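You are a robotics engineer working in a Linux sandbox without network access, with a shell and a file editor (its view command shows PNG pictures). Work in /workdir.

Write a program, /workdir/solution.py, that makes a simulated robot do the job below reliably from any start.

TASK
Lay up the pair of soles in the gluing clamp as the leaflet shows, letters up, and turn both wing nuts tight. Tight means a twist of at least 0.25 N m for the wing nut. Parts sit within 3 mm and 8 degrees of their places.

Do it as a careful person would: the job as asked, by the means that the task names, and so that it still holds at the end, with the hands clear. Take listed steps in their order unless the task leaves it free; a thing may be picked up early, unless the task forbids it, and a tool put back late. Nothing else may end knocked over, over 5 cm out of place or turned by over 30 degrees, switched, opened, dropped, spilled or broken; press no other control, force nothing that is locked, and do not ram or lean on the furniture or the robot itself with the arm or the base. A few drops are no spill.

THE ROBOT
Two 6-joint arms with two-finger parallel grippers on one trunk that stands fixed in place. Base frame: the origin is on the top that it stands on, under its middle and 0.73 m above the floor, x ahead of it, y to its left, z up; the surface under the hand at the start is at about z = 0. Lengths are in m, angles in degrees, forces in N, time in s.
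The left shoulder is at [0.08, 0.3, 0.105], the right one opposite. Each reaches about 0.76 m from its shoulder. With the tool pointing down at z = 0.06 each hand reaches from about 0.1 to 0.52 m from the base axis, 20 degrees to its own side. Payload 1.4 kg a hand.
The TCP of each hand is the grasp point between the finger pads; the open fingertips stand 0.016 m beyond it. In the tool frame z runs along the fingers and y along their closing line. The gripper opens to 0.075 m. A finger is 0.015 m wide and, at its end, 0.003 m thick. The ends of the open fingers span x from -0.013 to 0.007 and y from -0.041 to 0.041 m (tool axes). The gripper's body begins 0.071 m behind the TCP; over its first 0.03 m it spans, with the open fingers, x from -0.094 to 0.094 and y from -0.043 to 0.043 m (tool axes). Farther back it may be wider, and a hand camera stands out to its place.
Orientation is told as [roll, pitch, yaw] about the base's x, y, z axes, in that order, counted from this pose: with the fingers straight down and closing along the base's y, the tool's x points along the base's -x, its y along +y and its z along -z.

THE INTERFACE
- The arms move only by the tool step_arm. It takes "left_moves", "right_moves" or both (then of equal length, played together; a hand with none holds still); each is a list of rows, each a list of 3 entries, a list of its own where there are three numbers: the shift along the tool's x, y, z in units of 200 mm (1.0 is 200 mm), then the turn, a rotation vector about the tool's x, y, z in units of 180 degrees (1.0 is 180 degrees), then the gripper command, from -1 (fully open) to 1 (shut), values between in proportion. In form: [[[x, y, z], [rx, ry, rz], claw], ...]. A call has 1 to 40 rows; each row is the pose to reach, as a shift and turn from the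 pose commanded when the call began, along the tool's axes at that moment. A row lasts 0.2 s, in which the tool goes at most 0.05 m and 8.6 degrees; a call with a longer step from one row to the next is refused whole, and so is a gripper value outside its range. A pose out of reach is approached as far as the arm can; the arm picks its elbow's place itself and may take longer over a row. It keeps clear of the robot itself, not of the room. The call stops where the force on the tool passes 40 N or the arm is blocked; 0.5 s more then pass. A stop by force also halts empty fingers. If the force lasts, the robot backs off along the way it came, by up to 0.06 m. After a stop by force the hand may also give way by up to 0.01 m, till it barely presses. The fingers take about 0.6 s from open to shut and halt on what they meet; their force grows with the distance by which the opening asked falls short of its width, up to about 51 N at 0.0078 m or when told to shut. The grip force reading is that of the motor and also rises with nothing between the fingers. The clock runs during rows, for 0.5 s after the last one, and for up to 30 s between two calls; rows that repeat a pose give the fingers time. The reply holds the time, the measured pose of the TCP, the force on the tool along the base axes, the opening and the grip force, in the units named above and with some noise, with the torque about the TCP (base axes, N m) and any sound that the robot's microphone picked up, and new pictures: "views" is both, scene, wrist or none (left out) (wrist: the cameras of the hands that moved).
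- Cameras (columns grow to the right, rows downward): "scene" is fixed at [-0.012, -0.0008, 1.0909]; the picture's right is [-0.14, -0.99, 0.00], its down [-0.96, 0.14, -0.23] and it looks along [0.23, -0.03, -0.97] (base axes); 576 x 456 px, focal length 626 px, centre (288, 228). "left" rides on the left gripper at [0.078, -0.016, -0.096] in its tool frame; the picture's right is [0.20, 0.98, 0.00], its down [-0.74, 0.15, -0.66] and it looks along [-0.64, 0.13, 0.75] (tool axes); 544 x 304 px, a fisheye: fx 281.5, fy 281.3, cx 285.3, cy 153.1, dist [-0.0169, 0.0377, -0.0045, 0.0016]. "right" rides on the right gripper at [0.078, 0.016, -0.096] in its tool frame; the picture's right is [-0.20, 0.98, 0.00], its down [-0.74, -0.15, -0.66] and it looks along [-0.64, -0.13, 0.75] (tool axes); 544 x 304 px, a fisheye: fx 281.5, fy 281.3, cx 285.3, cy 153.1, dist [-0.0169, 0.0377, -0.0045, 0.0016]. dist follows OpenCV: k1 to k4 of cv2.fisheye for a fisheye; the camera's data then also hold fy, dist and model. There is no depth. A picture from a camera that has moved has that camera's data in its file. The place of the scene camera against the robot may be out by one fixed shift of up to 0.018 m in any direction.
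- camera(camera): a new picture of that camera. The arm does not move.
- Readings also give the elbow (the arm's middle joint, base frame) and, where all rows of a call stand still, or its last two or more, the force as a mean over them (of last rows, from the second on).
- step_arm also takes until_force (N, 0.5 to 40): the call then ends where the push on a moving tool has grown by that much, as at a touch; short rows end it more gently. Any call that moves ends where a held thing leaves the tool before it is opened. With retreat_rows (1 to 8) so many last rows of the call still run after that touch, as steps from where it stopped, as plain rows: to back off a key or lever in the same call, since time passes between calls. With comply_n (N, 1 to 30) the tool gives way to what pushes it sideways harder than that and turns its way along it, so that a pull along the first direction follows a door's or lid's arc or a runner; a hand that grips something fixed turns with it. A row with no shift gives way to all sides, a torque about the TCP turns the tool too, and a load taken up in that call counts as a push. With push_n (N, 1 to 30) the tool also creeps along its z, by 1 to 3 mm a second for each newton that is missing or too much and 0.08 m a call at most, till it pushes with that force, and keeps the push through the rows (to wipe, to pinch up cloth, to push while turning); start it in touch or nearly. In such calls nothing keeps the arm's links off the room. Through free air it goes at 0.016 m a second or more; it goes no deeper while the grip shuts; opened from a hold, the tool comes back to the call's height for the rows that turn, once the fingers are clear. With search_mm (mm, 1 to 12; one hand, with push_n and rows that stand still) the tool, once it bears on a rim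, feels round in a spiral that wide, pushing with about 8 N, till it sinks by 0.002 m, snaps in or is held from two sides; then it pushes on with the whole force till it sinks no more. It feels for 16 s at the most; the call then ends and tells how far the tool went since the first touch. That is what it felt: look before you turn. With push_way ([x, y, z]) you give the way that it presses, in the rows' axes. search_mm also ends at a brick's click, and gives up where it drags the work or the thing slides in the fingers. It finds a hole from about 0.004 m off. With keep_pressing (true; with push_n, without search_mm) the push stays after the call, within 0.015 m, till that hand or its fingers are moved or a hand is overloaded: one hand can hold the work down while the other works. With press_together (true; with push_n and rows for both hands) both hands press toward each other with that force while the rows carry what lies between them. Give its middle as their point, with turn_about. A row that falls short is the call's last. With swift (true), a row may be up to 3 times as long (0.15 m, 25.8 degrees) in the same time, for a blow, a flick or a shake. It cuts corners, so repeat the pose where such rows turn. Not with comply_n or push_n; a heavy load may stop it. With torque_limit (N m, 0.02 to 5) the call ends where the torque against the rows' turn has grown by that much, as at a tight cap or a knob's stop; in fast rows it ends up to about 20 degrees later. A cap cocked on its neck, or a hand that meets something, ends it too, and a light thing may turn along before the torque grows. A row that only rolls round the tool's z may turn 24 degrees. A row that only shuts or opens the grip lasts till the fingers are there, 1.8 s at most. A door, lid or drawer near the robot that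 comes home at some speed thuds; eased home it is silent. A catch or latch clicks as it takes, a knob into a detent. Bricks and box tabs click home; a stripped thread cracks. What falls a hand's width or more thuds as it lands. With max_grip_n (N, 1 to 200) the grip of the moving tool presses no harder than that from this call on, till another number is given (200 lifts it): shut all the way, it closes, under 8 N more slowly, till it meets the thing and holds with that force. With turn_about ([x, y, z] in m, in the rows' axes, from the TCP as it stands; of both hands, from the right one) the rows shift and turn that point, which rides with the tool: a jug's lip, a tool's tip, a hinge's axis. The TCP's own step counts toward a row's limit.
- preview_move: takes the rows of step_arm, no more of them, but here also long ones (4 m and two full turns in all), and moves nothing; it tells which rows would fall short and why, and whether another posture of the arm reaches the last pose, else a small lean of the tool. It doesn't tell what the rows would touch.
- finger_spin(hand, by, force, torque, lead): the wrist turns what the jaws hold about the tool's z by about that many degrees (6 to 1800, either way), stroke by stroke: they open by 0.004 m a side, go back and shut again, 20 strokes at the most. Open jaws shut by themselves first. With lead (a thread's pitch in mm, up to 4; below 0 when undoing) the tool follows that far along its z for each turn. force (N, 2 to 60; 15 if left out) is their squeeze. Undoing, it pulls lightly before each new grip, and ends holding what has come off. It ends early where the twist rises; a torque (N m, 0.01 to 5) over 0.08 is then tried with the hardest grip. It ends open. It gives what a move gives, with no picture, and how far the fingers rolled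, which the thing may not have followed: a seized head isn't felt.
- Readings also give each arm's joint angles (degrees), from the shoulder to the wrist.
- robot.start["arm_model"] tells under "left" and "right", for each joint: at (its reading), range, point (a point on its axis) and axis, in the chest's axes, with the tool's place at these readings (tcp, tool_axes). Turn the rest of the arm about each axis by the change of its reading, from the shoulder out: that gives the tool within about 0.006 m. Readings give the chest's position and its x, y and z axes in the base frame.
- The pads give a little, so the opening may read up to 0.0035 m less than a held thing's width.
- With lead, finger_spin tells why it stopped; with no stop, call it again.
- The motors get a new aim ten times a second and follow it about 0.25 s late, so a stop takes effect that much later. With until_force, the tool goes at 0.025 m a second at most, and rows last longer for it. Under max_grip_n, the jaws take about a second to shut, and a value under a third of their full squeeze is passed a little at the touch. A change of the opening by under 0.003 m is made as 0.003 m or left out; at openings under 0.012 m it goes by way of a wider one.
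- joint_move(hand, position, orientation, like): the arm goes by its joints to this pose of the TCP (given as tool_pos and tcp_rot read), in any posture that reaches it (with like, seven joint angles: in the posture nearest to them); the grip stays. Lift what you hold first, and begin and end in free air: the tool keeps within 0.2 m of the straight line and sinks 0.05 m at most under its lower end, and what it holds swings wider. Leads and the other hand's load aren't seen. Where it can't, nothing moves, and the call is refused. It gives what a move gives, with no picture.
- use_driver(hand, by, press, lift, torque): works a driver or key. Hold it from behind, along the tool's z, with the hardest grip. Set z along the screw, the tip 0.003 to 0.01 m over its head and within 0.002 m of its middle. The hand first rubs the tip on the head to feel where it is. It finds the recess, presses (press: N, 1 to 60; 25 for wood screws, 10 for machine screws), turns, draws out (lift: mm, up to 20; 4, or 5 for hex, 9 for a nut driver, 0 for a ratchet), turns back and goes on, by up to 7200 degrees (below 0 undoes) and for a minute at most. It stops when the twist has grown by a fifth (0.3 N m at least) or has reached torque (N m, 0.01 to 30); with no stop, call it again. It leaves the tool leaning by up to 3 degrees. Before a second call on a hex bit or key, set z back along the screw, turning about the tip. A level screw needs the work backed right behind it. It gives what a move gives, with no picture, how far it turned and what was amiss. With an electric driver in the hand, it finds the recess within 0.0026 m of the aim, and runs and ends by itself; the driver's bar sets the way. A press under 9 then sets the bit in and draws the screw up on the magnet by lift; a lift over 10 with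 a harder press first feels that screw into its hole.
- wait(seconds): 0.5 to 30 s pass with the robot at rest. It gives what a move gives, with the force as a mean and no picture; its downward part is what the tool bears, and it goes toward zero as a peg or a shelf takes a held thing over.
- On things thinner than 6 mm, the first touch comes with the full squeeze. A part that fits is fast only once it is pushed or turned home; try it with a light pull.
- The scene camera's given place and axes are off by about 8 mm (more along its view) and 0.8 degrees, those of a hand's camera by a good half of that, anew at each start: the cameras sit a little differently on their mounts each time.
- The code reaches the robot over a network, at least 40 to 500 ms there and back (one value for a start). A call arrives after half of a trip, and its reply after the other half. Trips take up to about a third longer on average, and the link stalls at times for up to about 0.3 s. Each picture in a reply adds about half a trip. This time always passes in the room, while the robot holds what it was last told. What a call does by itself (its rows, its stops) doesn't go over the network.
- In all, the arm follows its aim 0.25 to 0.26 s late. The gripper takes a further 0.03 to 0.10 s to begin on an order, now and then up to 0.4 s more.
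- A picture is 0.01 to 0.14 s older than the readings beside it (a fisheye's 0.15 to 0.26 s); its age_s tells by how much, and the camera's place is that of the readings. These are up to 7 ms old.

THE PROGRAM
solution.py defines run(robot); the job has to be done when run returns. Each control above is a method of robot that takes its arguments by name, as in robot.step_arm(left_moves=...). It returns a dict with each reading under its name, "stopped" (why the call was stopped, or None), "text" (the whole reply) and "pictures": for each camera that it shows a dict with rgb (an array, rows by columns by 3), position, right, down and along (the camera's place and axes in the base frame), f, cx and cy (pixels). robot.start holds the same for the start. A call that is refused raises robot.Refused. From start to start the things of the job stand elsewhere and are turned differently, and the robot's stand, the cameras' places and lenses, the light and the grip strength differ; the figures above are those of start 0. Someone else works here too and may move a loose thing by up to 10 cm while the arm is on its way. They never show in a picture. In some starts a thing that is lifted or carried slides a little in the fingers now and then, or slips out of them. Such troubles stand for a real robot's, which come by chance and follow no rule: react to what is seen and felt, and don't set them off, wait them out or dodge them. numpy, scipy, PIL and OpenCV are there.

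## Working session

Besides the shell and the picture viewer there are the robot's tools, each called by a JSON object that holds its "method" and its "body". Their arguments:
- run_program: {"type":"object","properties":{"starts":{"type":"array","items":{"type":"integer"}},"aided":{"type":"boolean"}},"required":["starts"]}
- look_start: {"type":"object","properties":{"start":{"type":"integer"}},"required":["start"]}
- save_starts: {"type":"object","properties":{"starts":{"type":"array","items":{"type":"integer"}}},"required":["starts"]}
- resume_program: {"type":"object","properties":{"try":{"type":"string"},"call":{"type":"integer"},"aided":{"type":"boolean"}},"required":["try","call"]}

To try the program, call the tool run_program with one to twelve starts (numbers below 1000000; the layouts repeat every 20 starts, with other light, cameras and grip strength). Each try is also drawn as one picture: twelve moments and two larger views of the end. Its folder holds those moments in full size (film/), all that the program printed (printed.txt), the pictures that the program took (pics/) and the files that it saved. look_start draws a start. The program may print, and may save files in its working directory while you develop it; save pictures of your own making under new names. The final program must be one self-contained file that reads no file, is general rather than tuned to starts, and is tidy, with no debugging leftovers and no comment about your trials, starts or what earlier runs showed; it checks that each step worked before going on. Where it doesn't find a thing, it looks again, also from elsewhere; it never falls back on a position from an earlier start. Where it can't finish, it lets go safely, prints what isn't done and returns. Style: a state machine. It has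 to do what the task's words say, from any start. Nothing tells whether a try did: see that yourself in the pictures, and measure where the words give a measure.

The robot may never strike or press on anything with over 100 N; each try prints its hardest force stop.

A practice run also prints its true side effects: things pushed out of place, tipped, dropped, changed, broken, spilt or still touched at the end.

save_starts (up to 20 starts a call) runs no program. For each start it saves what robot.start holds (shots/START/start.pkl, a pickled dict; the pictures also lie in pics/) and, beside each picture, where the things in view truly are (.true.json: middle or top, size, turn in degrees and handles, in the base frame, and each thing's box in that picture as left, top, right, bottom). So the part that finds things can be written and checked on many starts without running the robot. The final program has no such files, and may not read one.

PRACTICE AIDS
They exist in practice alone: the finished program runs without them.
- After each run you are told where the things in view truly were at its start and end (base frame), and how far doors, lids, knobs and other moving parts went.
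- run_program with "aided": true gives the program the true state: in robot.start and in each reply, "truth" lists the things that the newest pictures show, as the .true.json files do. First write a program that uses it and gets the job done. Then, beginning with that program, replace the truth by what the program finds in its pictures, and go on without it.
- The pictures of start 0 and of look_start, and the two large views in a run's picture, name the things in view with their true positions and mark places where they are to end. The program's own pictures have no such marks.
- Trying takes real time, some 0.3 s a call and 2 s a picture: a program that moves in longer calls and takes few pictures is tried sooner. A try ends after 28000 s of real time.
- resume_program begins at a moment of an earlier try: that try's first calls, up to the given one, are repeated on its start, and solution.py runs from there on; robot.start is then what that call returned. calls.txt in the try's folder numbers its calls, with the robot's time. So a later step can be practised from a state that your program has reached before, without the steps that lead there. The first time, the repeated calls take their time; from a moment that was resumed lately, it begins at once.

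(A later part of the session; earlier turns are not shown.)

View /workdir/tmp/a.png

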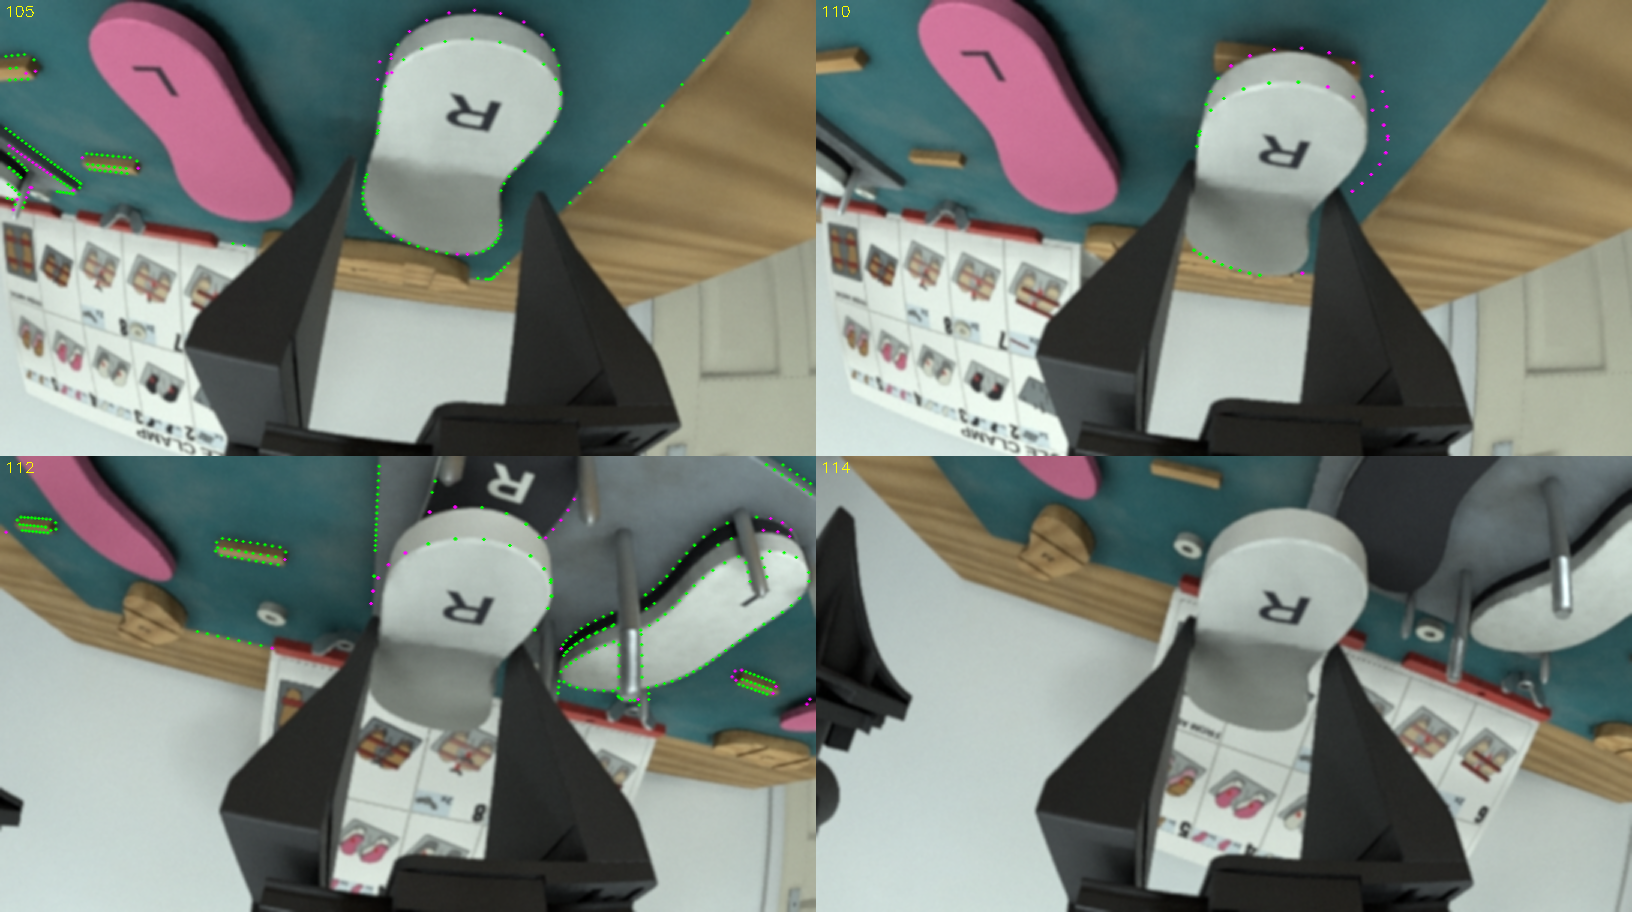

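```bash
cd /workdir; ls; ls src dev runs; wc -l src/*.py dev/*.py; cat solution.py; cat src/a_shapes.py
```

```text
dev
pics
runs
shots
solution.py
src
start0
tmp
dev:
__pycache__
ba_bed.py
ba_finger.py
bed_ba.pkl
build.py
cam.py
finger.pkl
kin.py
kin0.py
mont.py
nom.pkl
replay.py
rp.py
sol.py
tplan.py
truth.py
viz.py
xl.py
xp.py

runs:
002_start1
003_start1
004_start3
005_start3
006_start4
007_start4
008_start4
009_start4
010_start4
011_start4

src:
a_shapes.py
b_arm.py
c_vision.py
e_plan.py
f_rig.py
g_job.py
   284 src/a_shapes.py
   146 src/b_arm.py
   328 src/c_vision.py
   231 src/e_plan.py
    64 src/f_rig.py
   324 src/g_job.py
    81 dev/ba_bed.py
    73 dev/ba_finger.py
     3 dev/build.py
    31 dev/cam.py
    49 dev/kin.py
    18 dev/kin0.py
    14 dev/mont.py
    27 dev/replay.py
    43 dev/rp.py
  1377 dev/sol.py
    25 dev/tplan.py
    28 dev/truth.py
    12 dev/viz.py
    37 dev/xl.py
    71 dev/xp.py
  3266 total
import sys; sys.path.insert(0,'/workdir/dev')
from xp import *
def patch(job,r):
    def survey(): return aided_survey(job,r.start['truth'])
    job.survey=survey
def run(robot): main(robot,patch)
Job.TRIES=5
"""Lay up a pair of soles in the gluing clamp and tighten both wing nuts.

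The hand cameras see everything. Known shapes of the parts are matched to the
pictures, and one Kalman filter keeps the parts' poses together with the
errors of the arms and of the camera mounts. A state machine takes the parts
in the leaflet's order and checks each step before it goes on.
Lengths are in metres and angles in degrees.
"""
import itertools

import cv2
import numpy as np
from scipy.interpolate import CubicSpline
from scipy.ndimage import gaussian_filter1d
from scipy.spatial.transform import Rotation

MM = 1e-3
RAD = np.pi / 180


# ---------------------------------------------------------------- frames

def turn(axis, degrees):
    """A 4 x 4 turn about axis 0, 1 or 2."""
    i, j = (axis + 1) % 3, (axis + 2) % 3
    pose = np.eye(4)
    pose[i, i] = pose[j, j] = np.cos(degrees * RAD)
    pose[j, i] = np.sin(degrees * RAD)
    pose[i, j] = -pose[j, i]
    return pose


def shift(x=0.0, y=0.0, z=0.0):
    pose = np.eye(4)
    pose[:3, 3] = x, y, z
    return pose


def flat(x, y, z, yaw):
    return shift(x, y, z) @ turn(2, yaw)


def inverse(pose):
    back = np.eye(4)
    back[:3, :3] = pose[:3, :3].T
    back[:3, 3] = -pose[:3, :3].T @ pose[:3, 3]
    return back


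def carry(pose, points):
    return np.asarray(points) @ pose[:3, :3].T + pose[:3, 3]


def carry_all(poses, points):
    """The same points in each of many frames."""
    return points @ poses[:, :3, :3].transpose(0, 2, 1) + poses[:, None, :3, 3]


def nudged(pose, step):
    """The pose shifted by step[:3] and turned about its origin by step[3:]."""
    moved = shift(*(pose[:3, 3] + step[:3]))
    moved[:3, :3] = cv2.Rodrigues(np.asarray(step[3:], float) * RAD)[0] @ pose[:3, :3]
    return moved


def between(start, end):
    """The step with which nudged() takes start to end."""
    spin = Rotation.from_matrix(end[:3, :3] @ start[:3, :3].T).as_rotvec(degrees=True)
    return np.r_[end[:3, 3] - start[:3, 3], spin]


def heading(pose):
    return np.arctan2(pose[1, 0], pose[0, 0]) / RAD


def tilt(pose):
    return np.arccos(np.clip(pose[2, 2], -1, 1)) / RAD


def wrap(degrees, period=360):
    return (degrees + period / 2) % period - period / 2


def length(vectors):
    return np.linalg.norm(vectors, axis=-1)


def unit(vectors):
    return vectors / (length(vectors)[..., None] + 1e-12)


def twists(axes, point):
    """World twists of shifts along the axes and of turns about them at a point."""
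    columns = np.zeros((6, 6))
    columns[:3, :3] = axes
    columns[:3, 3:] = np.cross(point, axes.T).T * RAD
    columns[3:, 3:] = axes * RAD
    return columns


# ---------------------------------------------------------------- shapes

# Colour of an upward face and how much its brightness varies.
COLOURS = {
    "mat": ((33, 60, 62), 0.18), "table": ((100, 78, 50), 0.22),
    "steel": ((90, 94, 93), 0.2), "metal": ((85, 87, 85), 0.7),
    "black": ((36, 36, 36), 0.22), "white": ((140, 140, 134), 0.18),
    "pink": ((130, 62, 86), 0.18), "wood": ((118, 90, 53), 0.18),
    "red": ((105, 40, 35), 0.18), "paper": ((130, 130, 125), 0.6),
    "zinc": ((82, 85, 84), 0.35), "mirror": ((38, 58, 60), 0.3),
}

TABLE_Z, BOARD_Z, BATTEN_Z = 0.0, 10 * MM, 17 * MM
BOARD_SIZE = np.array([330, 880]) * MM
PLATE, PIN_TOP, STUD_TOP = 8 * MM, 47 * MM, 78 * MM
STUD_X, SOLE_Y, GROOVE_DEPTH = 42 * MM, 51.8 * MM, 3 * MM
THICKNESS = {"outsole": 8 * MM, "midsole": 10 * MM, "footbed": 8 * MM, "pad": 17 * MM,
             "bar": 10 * MM, "washer": 8 * MM}
PINS = np.array([(77, 19.5), (61, 78), (-77, 33.5), (-77, 73.5)]) * MM
LEFT_SOLE = np.array([
    (82.9, -16.1), (82.5, -7.3), (79.3, 1.1), (74.5, 8.6), (68.7, 15.4), (61.9, 21.2),
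    (54.2, 25.8), (46.0, 29.3), (37.4, 31.6), (28.6, 33.0), (19.6, 33.3), (10.7, 32.9),
    (1.8, 31.9), (-7.0, 30.6), (-15.9, 29.3), (-24.8, 28.3), (-33.6, 27.3), (-42.6, 26.7),
    (-51.5, 26.4), (-60.4, 25.3), (-68.9, 22.6), (-76.0, 17.3), (-80.8, 9.8), (-82.5, 1.1),
    (-80.4, -7.6), (-75.1, -14.7), (-67.5, -19.4), (-58.9, -21.5), (-50.0, -21.7), (-41.0, -21.0),
    (-32.2, -19.8), (-23.3, -18.9), (-14.4, -18.7), (-5.5, -19.7), (3.2, -21.7), (11.8, -24.3),
    (20.3, -27.1), (28.8, -29.8), (37.5, -31.9), (46.3, -33.0), (55.3, -33.4), (64.2, -32.6),
    (72.7, -29.9), (79.5, -24.3),
]) * MM
WING = np.array([(7, 1), (16, 4), (24, 12), (24.5, 19), (21, 23), (15, 22.5), (7, 10)]) * MM
HUB_RADIUS, HUB_TOP, LEAD_IN = 8.5 * MM, 11 * MM, 5.2 * MM
BATTEN_X = np.array([-99, -3]) * MM
BATTEN_Y = np.array([-371, -273, -175, 175, 273, 371]) * MM


def sole_outline(side, count=64):
    """Anticlockwise outline with the toe toward +x; side is 1 for left, -1 for right."""
    ring = np.vstack([LEFT_SOLE, LEFT_SOLE[:1]])
    run = np.r_[0, np.cumsum(length(np.diff(ring, axis=0)))]
    points = CubicSpline(run, ring, bc_type="periodic")(np.arange(count) * run[-1] / count)
    return (points * [1, side])[::side]


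def circle(radius, middle=(0, 0), count=20):
    angles = np.arange(count) * 2 * np.pi / count
    return np.c_[np.cos(angles), np.sin(angles)] * radius / np.cos(np.pi / count) + middle


def oblong(size, corner=0.5 * MM):
    angles = np.linspace(0, 90, 5 if corner > MM else 2)
    arcs = [np.c_[np.cos((angles + 90 * k) * RAD), np.sin((angles + 90 * k) * RAD)] * corner
            + (np.divide(size, 2) - corner) * signs
            for k, signs in enumerate([(1, 1), (-1, 1), (-1, -1), (1, -1)])]
    return np.vstack(arcs)


def slab(ring, low, high):
    """The part of an outline between two values of x."""
    kept = []
    for a, b in zip(ring, np.roll(ring, -1, axis=0)):
        if low <= a[0] <= high:
            kept.append(a)
        kept += [a + (b - a) * (x - a[0]) / (b[0] - a[0]) for x in (low, high)
                 if (a[0] - x) * (b[0] - x) < 0]
    return np.array(kept)


def spread(ring, step):
    """Points about `step` apart on a closed outline, with their directions."""
    sides = np.roll(ring, -1, axis=0) - ring
    counts = np.round(length(sides) / step).astype(int)
    counts[(counts == 0) & (length(sides) > 1.2 * MM)] = 1
    points = [a + side * (k + 0.5) / n for a, side, n in zip(ring, sides, counts) for k in range(n)]
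    return np.array(points), np.repeat(unit(sides), counts, axis=0)


class Prism:
    """An outline, with holes running clockwise, drawn out along z."""

    def __init__(self, rings, low, high, colour, wall=None, place=None, step=5 * MM):
        self.rings, self.low, self.high = rings, low, high
        self.colour, self.wall = colour, wall or colour
        self.place = np.eye(4) if place is None else place
        self.corners = np.vstack(rings)
        self.sides = np.vstack([np.roll(r, -1, axis=0) - r for r in rings])
        self.before = np.vstack([r - np.roll(r, 1, axis=0) for r in rings])
        self.points, self.ways = map(np.vstack, zip(*(spread(r, step) for r in rings)))
        self.box = np.array([[*self.corners.min(0), low], [*self.corners.max(0), high]])

    def edges(self, eye):
        """Points and directions of the edges that may show from the eye."""
        def facing(points, ways):
            return ways[:, 1] * (eye[0] - points[:, 0]) > ways[:, 0] * (eye[1] - points[:, 1])

        walls = facing(self.points, self.ways)
        points, ways = [], []
        for z, shown in ((self.high, walls | (eye[2] > self.high)), (self.low, walls | (eye[2] < self.low))):
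            points.append(np.c_[self.points[shown], np.full(shown.sum(), z)])
            ways.append(np.c_[self.ways[shown], np.zeros(shown.sum())])
        rims = self.corners[facing(self.corners, self.sides) != facing(self.corners, self.before)]
        for z in np.arange(self.low + 3 * MM, self.high - 2 * MM, 4 * MM):
            points.append(np.c_[rims, np.full(len(rims), z)])
            ways.append(np.tile([0, 0, 1.0], (len(rims), 1)))
        return np.vstack(points), np.vstack(ways)

    def hit(self, eye, rays):
        """Indices of the rays that meet the prism, their range, and whether on a wall."""
        rays = np.where(np.abs(rays) < 1e-9, 1e-9, rays)
        planes = (self.box[:, None] - eye) / rays
        enter, leave = planes.min(0), planes.max(0)
        near = np.flatnonzero(np.maximum(enter.max(1), 0) < leave.min(1))
        rays, enter, leave = rays[near], enter[near, 2:], leave[near, 2:]
        offset = self.corners - eye[:2]
        cross = rays[:, :1] * self.sides[:, 1] - rays[:, 1:2] * self.sides[:, 0] + 1e-15
        share = (offset[:, 0] * rays[:, 1:2] - offset[:, 1] * rays[:, :1]) / cross
        reach = (offset[:, 0] * self.sides[:, 1] - offset[:, 1] * self.sides[:, 0]) / cross
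        reach = np.where((share >= 0) & (share < 1), reach, np.inf)
        on_face = (reach < enter).sum(1) % 2 == 1
        walls = np.where((reach >= np.maximum(enter, 0)) & (reach < leave), reach, np.inf)
        return near, np.where(on_face, enter[:, 0], walls.min(1, initial=np.inf)), ~on_face

    def samples(self, step):
        """Points on both faces, about `step` apart."""
        rim = spread(self.rings[0], step)[0] if len(self.rings[0]) < 20 else self.rings[0]
        inner = np.vstack([rim.mean(0) + scale * (rim - rim.mean(0)) for scale in (1, 0.75, 0.45)])
        return np.vstack([np.c_[inner, np.full(len(inner), self.low)], np.c_[rim, np.full(len(rim), self.high)]])


def build(kind, side):
    """The prisms of a thing, whose origin is the middle of its underside."""
    if kind == "board":
        return [Prism([oblong(BOARD_SIZE, 6 * MM)], 0, BOARD_Z, "mat", "table", step=12 * MM)] + [
            Prism([oblong((8 * MM, 44 * MM)) + (x, y)], BOARD_Z, BATTEN_Z, "wood")
            for x in BATTEN_X for y in BATTEN_Y]
    if kind == "bed":
        pins = [Prism([circle(3 * MM, pin * [1, y], 12)], PLATE, PIN_TOP - 3 * MM, "metal")
                for pin in PINS for y in (1, -1)]
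        studs = [Prism([circle(4 * MM, (x, 0), 16)], PLATE, STUD_TOP - 0.5 * MM, "metal")
                 for x in (STUD_X, -STUD_X)]
        return [Prism([oblong((0.2, 0.2), 8 * MM)], 0, PLATE, "steel", step=4 * MM)] + pins + studs
    if kind == "nut":
        hub = Prism([circle(HUB_RADIUS), circle(4 * MM, count=12)[::-1]], 0, HUB_TOP, "zinc", step=2 * MM)
        return [hub] + [Prism([WING], -1.7 * MM, 1.7 * MM, "zinc", place=turn(2, yaw) @ turn(0, 90),
                              step=2 * MM) for yaw in (0, 180)]
    high = THICKNESS[kind]
    hole = circle(4.5 * MM, count=16)[::-1]
    if kind == "washer":
        return [Prism([circle(11 * MM, count=32), hole], 0, high, "white", step=2 * MM)]
    if kind == "bar":
        return [Prism([oblong((170 * MM, 20 * MM)), hole], 0, high, "red", step=3 * MM)]
    ring = sole_outline(side)
    if kind == "pad":
        inner, outer = STUD_X - 10.5 * MM, STUD_X + 10.5 * MM
        return [Prism([ring], 0, high - GROOVE_DEPTH, "wood")] + [
            Prism([slab(ring, *span)], high - GROOVE_DEPTH, high, "wood")
            for span in ((-1, -outer), (-inner, inner), (outer, 1))]
    return [Prism([ring], 0, high, {"outsole": "black", "midsole": "white", "footbed": "pink"}[kind])]


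class Body:
    """A thing with a pose in the frame of its parent: the room, the bed or a hand."""

    def __init__(self, name, kind, side=0):
        self.name, self.kind, self.side = name, kind, side
        self.prisms = build(kind, side)
        self.points = np.vstack([carry(prism.place, prism.samples(6 * MM)) for prism in self.prisms])
        self.parent = self.local = self.slot = None

    @property
    def pose(self):
        return self.local if self.parent is None else self.parent.pose @ self.local

    def motion(self, size):
        """The body's world twist for each entry of the filter's state."""
        columns = np.zeros((6, size)) if self.parent is None else self.parent.motion(size)
        axes = np.eye(3) if self.parent is None else self.parent.pose[:3, :3]
        columns[:, self.slot] = twists(axes, self.pose[:3, 3])
        return columns

    def solids(self, pose=None):
        pose = self.pose if pose is None else pose
        return [(prism, pose @ prism.place) for prism in self.prisms]
```

```bash
cd /workdir; cat src/b_arm.py src/c_vision.py
```

```text
# ---------------------------------------------------------------- arms

JOINT_LOW = np.array([-148, -88, 2, -88, 2, -118.0])
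JOINT_HIGH = np.array([173, 118, 175, 88, 178, 118.0])
UPPER_ARM, FOREARM, WRIST_DROP = 0.264, np.array([0.245, 0, 0.06]), 0.074
WRIST_TO_TCP = np.array([0.044, 0, 0.1663])
DOWN = turn(1, 180)
FULL_OPENING, TIP = 75 * MM, 16 * MM
# One finger's rim in the tool frame, y counted from its gripping face.
FINGER = np.array([(-62.4, 3, -49), (-5.8, 0, 14), (5.4, 0, 16), (6.5, 2.5, 16), (7.2, 7.2, -12.5),
                   (7.2, 25.7, -57), (8, 25.7, -66), (-64, 33, -60)]) * MM
FINGER_PIECES = ([0, 1, 2, 3, 4], [0, 4, 5, 6, 7])
# A hand's entries in the filter: joint offsets, sag under weight, camera mount, joint play.
OFFSETS, SAG, MOUNT, PLAY = slice(0, 6), slice(6, 9), slice(9, 15), slice(15, 21)
PLAY_SIGMA = np.array([0.2, 0.2, 0.25, 0.2, 0.2, 0.2])
HAND_SIGMA = np.r_[[2.0] * 6, [0.2] * 3, [4 * MM] * 3, [0.35] * 3, PLAY_SIGMA]


def tool_at(point, yaw, pitch=0.0, roll=0.0):
    return shift(*point) @ turn(2, yaw) @ turn(1, pitch) @ turn(0, roll) @ DOWN


class Arm:
    """Kinematics of one arm; side is 1 for the left and -1 for the right."""

    def __init__(self, side):
        self.side = side
        self.base = np.array([0.06, 0.3 * side, 0.105])

    def chain(self, joints):
        """The tool's pose and the point and axis of each joint."""
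        links = [(self.base, 2, -self.side, 0), ((0.02, 0, 0), 1, 1, 0), ((0, 0, UPPER_ARM), 1, 1, 90),
                 (FOREARM, 1, 1, 90), ((0, 0, -WRIST_DROP), 0, self.side, 90), ((0, 0, 0), 2, self.side, 0)]
        pose, points, axes = np.eye(4), [], []
        for angle, (offset, axis, sense, zero) in zip(joints, links):
            pose = pose @ shift(*offset) @ turn(axis, sense * (angle - zero))
            points.append(pose[:3, 3])
            axes.append(sense * pose[:3, axis])
        return pose @ DOWN @ shift(*WRIST_TO_TCP), np.array(points), np.array(axes)

    def posture(self, poses):
        """The wrist's place, and the tool's pitch, roll and spin against the arm's plane."""
        wrist = poses[..., :3, 3] - poses[..., :3, :3] @ WRIST_TO_TCP - self.base
        out = unit(wrist[..., :2])[..., None]
        axes = poses[..., :3, :3] * np.diag(DOWN)[:3]
        ahead = out[..., 0, :] * axes[..., 0, :] + out[..., 1, :] * axes[..., 1, :]
        aside = out[..., 0, :] * axes[..., 1, :] - out[..., 1, :] * axes[..., 0, :]
        angles = [np.arctan2(ahead[..., 2], axes[..., 2, 2]), np.arcsin(np.clip(-aside[..., 2], -1, 1)),
                  np.arctan2(aside[..., 0], aside[..., 1])]
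        return np.concatenate([wrist, np.stack(angles, axis=-1) / RAD], axis=-1)

    def posed(self, posture):
        """The tool's pose in a posture."""
        bearing = np.arctan2(posture[1], posture[0]) / RAD
        return (flat(*(self.base + posture[:3]), bearing) @ turn(1, posture[3]) @ turn(0, posture[4])
                @ turn(2, posture[5]) @ DOWN @ shift(*WRIST_TO_TCP))

    def solve(self, poses):
        """Joint angles for tool poses; too far a pose gives a stretched elbow past its limit."""
        x, y, z, pitch, roll, spin = np.moveaxis(self.posture(poses), -1, 0)
        out = np.hypot(x, y) - 0.02 + WRIST_DROP * np.sin(pitch * RAD)
        up = z + WRIST_DROP * np.cos(pitch * RAD)
        span, fore = np.hypot(out, up), length(FOREARM)
        rise = np.arccos(np.clip((UPPER_ARM ** 2 + span ** 2 - fore ** 2) / (2 * UPPER_ARM * span), -1, 1))
        bend = np.arccos(np.clip((span ** 2 - UPPER_ARM ** 2 - fore ** 2) / (2 * UPPER_ARM * fore), -1, 1))
        shoulder = (np.arctan2(out, up) - rise) / RAD
        elbow = (bend + np.arctan2(FOREARM[2], FOREARM[0])) / RAD
        wrist = pitch - shoulder - elbow + 180
        elbow = np.where(span > UPPER_ARM + fore - 8 * MM, -100 * span, elbow)
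        return np.stack([-self.side * np.arctan2(y, x) / RAD, shoulder, elbow, wrist,
                         90 + self.side * roll, self.side * spin], axis=-1)

    def loads(self, joints):
        """Rough torque of the arm's own weight at each joint, sorted by the SAG entries."""
        pose, points, axes = self.chain(joints)
        masses = [(1.2, (points[1] + points[2]) / 2, 2), (1.0, (points[2] + points[3]) / 2, 3),
                  (0.6, points[3], 4), (1.1, carry(pose, (-0.044, 0, -0.125)), 6)]
        table = np.zeros((6, 3))
        for joint, column in ((1, 0), (2, 1), (3, 2), (4, 2)):
            lever = sum(mass * (point - points[joint]) for mass, point, carriers in masses if joint < carriers)
            table[joint, column] = 9.8 * (lever[0] * axes[joint][1] - lever[1] * axes[joint][0])
        return table


class Hand(Arm):
    """An arm with its estimated errors, which turn readings into true poses and back."""

    def __init__(self, side, start):
        super().__init__(side)
        self.name = "left" if side > 0 else "right"
        self.errors = np.zeros(len(HAND_SIGMA))
        self.slot = self.held = self.gain = None
        self.read(start)
        self.claw = self.width
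        picture = start["pictures"][self.name]
        camera = shift(*picture["position"])
        camera[:3, :3] = Rotation.from_matrix(np.c_[picture["right"], picture["down"], picture["along"]]).as_matrix()
        self.mount = inverse(self.reading) @ camera

    def read(self, reply):
        self.reading = self.chain(np.delete(reply[self.name + "_joint angles"], 2))[0]
        self.reading[:3, 3] = reply[self.name + "_tool_pos"]
        self.joints = self.solve(self.reading)
        self.width = reply[self.name + "_width"]
        self.force = np.array(reply.get(self.name + "_mean force", reply[self.name + "_contact_force"]))
        self.torque = np.array(reply[self.name + "_torque"])

    def error_at(self, joints):
        return self.errors[OFFSETS] + self.loads(joints) @ self.errors[SAG] + self.errors[PLAY]

    def pose_at(self, joints):
        return self.chain(joints + self.error_at(joints))[0]

    @property
    def pose(self):
        return self.pose_at(self.joints)

    def camera_at(self, joints):
        return self.pose_at(joints) @ nudged(self.mount, self.errors[MOUNT])

    def joints_for(self, pose):
        """The readings at which the tool truly has this pose."""
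        joints = self.solve(pose)
        return joints - self.error_at(joints - self.errors[OFFSETS])

    def room(self, poses):
        """Degrees left to the nearest joint limit at true poses."""
        joints = self.solve(poses) - self.errors[OFFSETS]
        return np.minimum(joints - JOINT_LOW, JOINT_HIGH - joints).min(-1)

    def motion(self, size):
        """The tool's world twist for each entry of the filter's state."""
        _, points, axes = self.chain(self.joints + self.error_at(self.joints))
        screws = np.vstack([np.cross(points, axes).T, axes.T]) * RAD
        columns = np.zeros((6, size))
        own = columns[:, self.slot]
        own[:, OFFSETS] = own[:, PLAY] = screws
        own[:, SAG] = screws @ self.loads(self.joints)
        return columns

    def camera_motion(self, size):
        columns = self.motion(size)
        columns[:, self.slot][:, MOUNT] = twists(self.pose[:3, :3], self.camera_at(self.joints)[:3, 3])
        return columns


# ---------------------------------------------------------------- pictures

class View:
    """One picture of a hand camera, with the readings that go with it."""

    def __init__(self, hand, picture):
        self.hand, self.joints, self.width = hand, hand.joints, hand.width
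        self.focal = np.array([picture["f"], picture["fy"]])
        self.centre = np.array([picture["cx"], picture["cy"]])
        self.bend = np.r_[picture["dist"][::-1], 1]
        self.raw = cv2.GaussianBlur(picture["rgb"].astype(np.float32), (0, 0), 0.6)
        self.size = np.array(self.raw.shape[1::-1])
        if hand.gain is None:
            self.balance()

    def balance(self):
        """Take the camera's brightness and colour cast from the teal mat."""
        red, green, blue = self.raw.transpose(2, 0, 1)
        teal = (green > 1.4 * red) & (blue > 1.3 * red) & (green > 20)
        if teal.sum() > 10000:
            self.hand.gain = np.float32(np.median(self.raw[teal], axis=0) / COLOURS["mat"][0])

    @property
    def image(self):
        return self.raw if self.hand.gain is None else self.raw / self.hand.gain

    @property
    def camera(self):
        return self.hand.camera_at(self.joints)

    def project(self, camera, points):
        local = (points - camera[:3, 3]) @ camera[:3, :3]
        across = length(local[..., :2]) + 1e-12
        angle = np.arctan2(across, local[..., 2])
        radius = angle * np.polyval(self.bend, np.minimum(angle ** 2, 2.2))
        return local[..., :2] * (radius / across)[..., None] * self.focal + self.centre

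    def rays(self, camera, pixels):
        plane = (pixels - self.centre) / self.focal
        radius = angle = length(plane) + 1e-12
        for _ in range(5):
            angle = radius / np.polyval(self.bend, angle ** 2)
        return np.c_[plane * (np.sin(angle) / radius)[:, None], np.cos(angle)] @ camera[:3, :3].T

    def fingers(self):
        """The rims of both fingers in the tool frame."""
        return [(FINGER + [0, self.width / 2, 0]) * [1, y, 1] for y in (1, -1)]

    def clear(self, margin=4):
        """A mask of the pixels that the gripper leaves free."""
        camera = nudged(self.hand.mount, self.hand.errors[MOUNT])
        hidden = np.zeros(self.size[::-1], np.uint8)
        for rim in self.fingers():
            for piece in (rim[corners] for corners in FINGER_PIECES):
                chords = np.vstack([np.linspace(a, b, 6) for a, b in itertools.combinations(piece, 2)])
                cv2.fillConvexPoly(hidden, cv2.convexHull(np.int32(np.round(self.project(camera, chords)))), 1)
        hidden[int(0.85 * self.size[1]):] = 1
        hidden = cv2.dilate(hidden, cv2.getStructuringElement(cv2.MORPH_ELLIPSE, (2 * margin + 1,) * 2))
        return np.pad(1 - hidden[3:-3, 3:-3], 3).astype(np.float32)


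def pick_up(image, pixels):
    """The image's values at sub-pixel places; nought outside it."""
    places = np.float32(pixels).reshape(len(pixels), -1, 2)
    values = cv2.remap(image, places, None, cv2.INTER_LINEAR)
    return values.reshape(pixels.shape[:-1] + image.shape[2:])


def misfit(pixels, colour, variation):
    """Squared distance of pixels from a colour that may be lit or shaded."""
    scale = np.maximum((pixels * colour).sum(-1) / (colour * colour).sum(-1), 0.02)
    tint = length(pixels - scale[..., None] * colour) / (2.5 + 0.06 * length(pixels))
    light = np.log(scale) / variation
    return tint ** 2 + np.where(light < 0, 0.6 * light, light) ** 2


def cast(solids, eye, rays):
    """For each ray: the first solid that it meets (-1 for the table), whether on a wall, and the range."""
    ranges = np.where(rays[:, 2] < -0.05, (TABLE_Z - eye[2]) / np.minimum(rays[:, 2], -0.05), 9.0)
    found, walls = np.full(len(rays), -1), np.zeros(len(rays), bool)
    for index, (prism, pose) in enumerate(solids):
        near, reach, wall = prism.hit(carry(inverse(pose), eye), rays @ pose[:3, :3])
        first = reach < ranges[near]
        near = near[first]
        ranges[near], found[near], walls[near] = reach[first], index, wall[first]
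    return found, walls, ranges


def face_colours(solids):
    """Colour and variation of the faces (even rows) and walls (odd rows); the table comes last."""
    looks = []
    for prism, pose in solids:
        if prism.colour == "zinc":
            looks += [COLOURS["zinc"], COLOURS["mirror"]][::1 if abs(pose[2, 2]) > 0.7 else -1]
        else:
            colour, variation = COLOURS[prism.wall]
            looks += [COLOURS[prism.colour], (np.multiply(colour, 0.6), variation + 0.15)]
    colours, variation = zip(*looks, COLOURS["table"], COLOURS["table"])
    return np.array(colours, float), np.array(variation)


class Edges:
    """Model edges that show in a view, and how well the picture fits across each of them."""

    STEP = 0.5

    def __init__(self, view, camera, points, ways):
        self.view, self.camera, self.points = view, camera, points
        self.pixels = view.project(camera, points)
        self.along = unit(view.project(camera, points + 1e-4 * ways) - self.pixels)
        self.across = self.along[:, ::-1] * [1, -1]
        self.owner = np.zeros(len(points), int)
        self.line = np.zeros(len(points), bool)

    def keep(self, mask):
        for name, value in vars(self).items():
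            if name not in ("view", "camera"):
                setattr(self, name, value[mask])

    def gradient(self):
        """Pixels that each edge moves across itself for a world twist of its point."""
        slope = np.stack([((self.view.project(self.camera, self.points + 1e-5 * axis) - self.pixels)
                           * self.across).sum(1) for axis in np.eye(3)], axis=1) / 1e-5
        return np.c_[slope, np.cross(self.points, slope)]

    def profiles(self, reach):
        offsets = np.arange(-reach - 2.5, reach + 2.6, self.STEP)
        middle = self.pixels[:, None] + offsets[:, None] * self.across[:, None]
        image = self.view.image
        return sum(pick_up(image, middle + k * self.along[:, None]) for k in (-1.5, 0, 1.5)) / 3

    def match(self, reach):
        """Score each offset within reach (pixels) and mark the peaks."""
        def at(pixels):
            first = int(round((pixels + 2.5) / self.STEP))
            return profile[:, first:first + count]

        profile, count = self.profiles(reach), int(round(2 * reach / self.STEP)) + 1
        self.offsets = np.linspace(-reach, reach, count)
        strength = ((at(1) + at(1.5) - at(-1) - at(-1.5)) * self.contrast[:, None]).sum(2) / 2
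        for side, colour, variation in zip((-2.5, 2.5), self.colours.transpose(1, 0, 2), self.variation.T):
            fit = np.exp(-misfit(at(side), colour[:, None], variation[:, None]) / 12)
            likeness = fit if side < 0 else (0.35 + 0.65 * likeness) * (0.35 + 0.65 * fit)
        before, middle, after = (at(k)[self.line].mean(2) for k in (-2.5, 0, 2.5))
        strength[self.line] = (middle - (before + after) / 2) / 22
        likeness[self.line] *= np.abs(before - after) < 22 * strength[self.line]
        curve = np.pad(strength, ((0, 0), (1, 1)), constant_values=9)
        left, right = curve[:, :-2] - strength, curve[:, 2:] - strength
        self.score = np.clip(strength / 0.6, 0, 1) * likeness
        self.score *= (left < 0) & (right <= 0) & (self.score > 0.22)
        self.peaks = self.offsets + self.STEP * np.clip((left - right) / (2 * (left + right) - 1e-9), -1, 1)

    def nearest(self, guess, sigma):
        """The likeliest peak near each guessed offset, and its weight."""
        weights = self.score / (1 + ((self.peaks - guess[:, None]) / sigma) ** 2) ** 2
        rows, best = np.arange(len(guess)), weights.argmax(1)
        return self.peaks[rows, best], weights[rows, best]


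def body_edges(view, bodies, others):
    """The clean edges of the bodies: unhidden, and between two faces that look different."""
    camera = view.camera
    eye = camera[:3, 3]
    solids, parts = [], []
    for owner, body in enumerate(bodies):
        first = len(solids)
        for prism, pose in body.solids():
            points, ways = prism.edges(carry(inverse(pose), eye))
            parts.append((carry(pose, points), ways @ pose[:3, :3].T, [(owner, len(solids), 0)] * len(points)))
            solids.append((prism, pose))
        for side in (1, -1) if body.kind == "bed" else ():
            points, ways = spread(sole_outline(side) + [0, side * SOLE_Y], 5 * MM)
            pose = solids[first][1]
            parts.append((carry(pose, np.c_[points, np.full(len(points), PLATE)]), ways @ pose[:3, :2].T,
                          [(owner, first, 1)] * len(points)))
    solids += others
    edges = Edges(view, camera, np.vstack([p[0] for p in parts]), np.vstack([p[1] for p in parts]))
    edges.owner, edges.solid, line = np.array([tag for p in parts for tag in p[2]]).T
    edges.line = line > 0
    edges.keep((pick_up(view.clear(), edges.pixels) > 0.99) & (length(edges.points - eye) < 0.45))

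    probes = edges.pixels[:, None] + np.array([-2.4, -0.7, 0.7, 2.4])[:, None] * edges.across[:, None]
    found, walls, ranges = (a.reshape(-1, 4) for a in cast(solids, eye, view.rays(camera, probes.reshape(-1, 2))))
    faces = 2 * found + walls
    colours, variation = face_colours(solids)
    edges.colours, edges.variation = colours[faces[:, 1:3]], variation[faces[:, 1:3]]
    own = (found[:, 1:3] == edges.solid[:, None]) & (ranges[:, 1:3] > length(edges.points - eye)[:, None] - 8 * MM)
    clean = (faces[:, 0] == faces[:, 1]) & (faces[:, 2] == faces[:, 3]) & own.any(1)

    shades = edges.colours * edges.variation[..., None]
    noise = 2.5 + 0.03 * length(edges.colours).sum(1)
    doubt = np.einsum("nsi,nsj->nij", shades, shades) + noise[:, None, None] ** 2 * np.eye(3)
    step = edges.colours[:, 1] - edges.colours[:, 0]
    way = np.linalg.solve(doubt, step[..., None])[..., 0]
    distinct = (way * step).sum(1)
    edges.contrast = way / (distinct[:, None] + 1e-9)
    edges.keep(clean & np.where(edges.line, own.all(1), distinct > 1.2))
    return edges


def finger_edges(view):
    """The outlines of the open fingers, dark against whatever lies behind them."""
    pose, points, ways = view.hand.pose, [], []
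    for rim, sense in zip(view.fingers(), (1, -1)):
        for corner, count in ((0, 14), (1, 3), (2, 1), (3, 7), (4, 12)):
            points.append(np.linspace(rim[corner], rim[corner + 1], count + 2)[1:-1])
            ways.append(np.tile(sense * unit(rim[corner + 1] - rim[corner]), (count, 1)))
    edges = Edges(view, view.camera, carry(pose, np.vstack(points)), np.vstack(ways) @ pose[:3, :3].T)
    count = len(edges.points)
    edges.colours = np.tile(np.array([COLOURS["black"][0], COLOURS["steel"][0]], float), (count, 1, 1))
    edges.variation = np.tile([0.5, 2.0], (count, 1))
    edges.contrast = np.full((count, 3), 1 / 90)
    return edges


# ---------------------------------------------------------------- the filter

class Filter:
    """Errors of both hands and poses of all bodies, with their joint covariance."""

    def __init__(self, hands, bodies):
        self.hands, self.bodies, self.size = hands, bodies, 0
        for member, size in [(hand, len(HAND_SIGMA)) for hand in hands] + [(body, 6) for body in bodies]:
            member.slot = slice(self.size, self.size + size)
            self.size += size
        self.covariance = np.zeros((self.size, self.size))
        self.random = np.random.default_rng(0)
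        self.furniture = []
        for hand in hands:
            self.forget(hand, HAND_SIGMA)

    def forget(self, member, sigmas):
        self.covariance[member.slot] = self.covariance[:, member.slot] = 0
        self.loosen(member, sigmas)

    def loosen(self, member, sigmas):
        self.covariance[member.slot, member.slot] += np.diag(np.square(sigmas))

    def put(self, body, parent, pose, sigmas):
        """Believe that a body has this world pose and rides with the parent."""
        body.parent = parent
        body.local = pose if parent is None else inverse(parent.pose) @ pose
        self.forget(body, sigmas)

    def travelled(self, hand, degrees):
        """What is known of a joint's play fades as the joint moves."""
        play = np.arange(self.size)[hand.slot][PLAY]
        kept = 0.9 * np.exp(-np.abs(degrees) / 15)
        hand.errors[PLAY] *= kept
        self.covariance[play] *= kept[:, None]
        self.covariance[:, play] *= kept
        self.covariance[play, play] += (1 - kept ** 2) * PLAY_SIGMA ** 2

    def state(self):
        return ([hand.errors.copy() for hand in self.hands], [body.local for body in self.bodies],
                self.covariance.copy())

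    def restore(self, state, change=None):
        change = np.zeros(self.size) if change is None else change
        for hand, errors in zip(self.hands, state[0]):
            hand.errors = errors + change[hand.slot]
        for body, local in zip(self.bodies, state[1]):
            body.local = None if local is None else nudged(local, change[body.slot])
        self.covariance = state[2].copy()

    def solids(self, without=()):
        return self.furniture + [solid for body in self.bodies if body.local is not None
                                 and body not in without for solid in body.solids()]

    def observe(self, view, bodies, needed=0.5):
        """Fit the bodies to the newest view; the first of them leads the wide search.

        Returns the share of the edges that fit. Below `needed` nothing is changed.
        """
        return self.fit(view, bodies, lambda: body_edges(view, bodies, self.solids(bodies)), needed)

    def observe_fingers(self, view):
        return self.fit(view, [view.hand], lambda: finger_edges(view), 0.5)

    def fit(self, view, members, find_edges, needed):
        start, change, spreads = self.state(), np.zeros(self.size), self.covariance
        for stage in range(3):
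            edges = find_edges()
            if len(edges.points) < 10:
                self.restore(start)
                return 0.0
            slope = edges.gradient()
            motions = np.array([m.motion(self.size) for m in members]) - view.hand.camera_motion(self.size)
            rows = np.einsum("ni,nij->nj", slope, motions[edges.owner])
            origin, reach = change, 3
            if stage == 0:
                reach = int(np.clip(3 * np.percentile(((rows @ spreads) * rows).sum(1), 80) ** 0.5 + 2, 4, 22))
            edges.match(reach if stage != 1 else 4)
            if reach > 4:
                doubt = motions[0] @ spreads @ motions[0].T + 1e-14 * np.eye(6)
                change = spreads @ motions[0].T @ np.linalg.solve(doubt, self.search(edges, slope, doubt))
            counts = np.bincount(edges.owner)[edges.owner]
            for sigma in (3, 2, 1.5, 1) if stage == 0 else (1.5, 1, 1):
                offsets, weights = edges.nearest(rows @ (change - origin), sigma)
                weighted = rows.T * weights / (0.4 ** 2 * (1 + counts / 30))
                gain = np.linalg.solve(np.eye(self.size) + spreads @ weighted @ rows, spreads)
                change = gain @ weighted @ (offsets + rows @ origin)
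            self.restore(start, change)
        guess = rows @ (change - origin)
        offsets, weights = edges.nearest(guess, 1)
        edges.fits = (weights > 0) & (np.abs(offsets - guess) < 1)
        view.edges = edges
        if edges.fits.mean() < needed:
            self.restore(start)
        else:
            self.covariance = (gain + gain.T) / 2
        return edges.fits.mean()

    def search(self, edges, slope, doubt):
        """The twist within the doubt that lays most edges on peaks, by shrinking random draws."""
        best, root, rows = np.zeros(6), np.linalg.cholesky(doubt), np.arange(len(slope))[:, None]
        scale = 1.0
        for blur in (2.5, 2.0, 1.5, 1.0, 1.0):
            smooth = gaussian_filter1d(edges.score, blur / edges.STEP, axis=1, mode="constant") * blur
            smooth = np.pad(np.minimum(smooth, 0.25), ((0, 0), (1, 1)))
            draws = best[:, None] + scale * self.random.standard_normal((6, 2500 if scale == 1 else 700))
            draws[:, 0] = best
            cells = np.round((slope @ root @ draws - edges.offsets[0]) / edges.STEP).astype(int) + 1
            scores = smooth[rows, np.clip(cells, 0, smooth.shape[1] - 1)].mean(0) - 0.001 * (draws ** 2).sum(0)
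            best, scale = draws[:, scores.argmax()], scale * 0.55
        return root @ best
```

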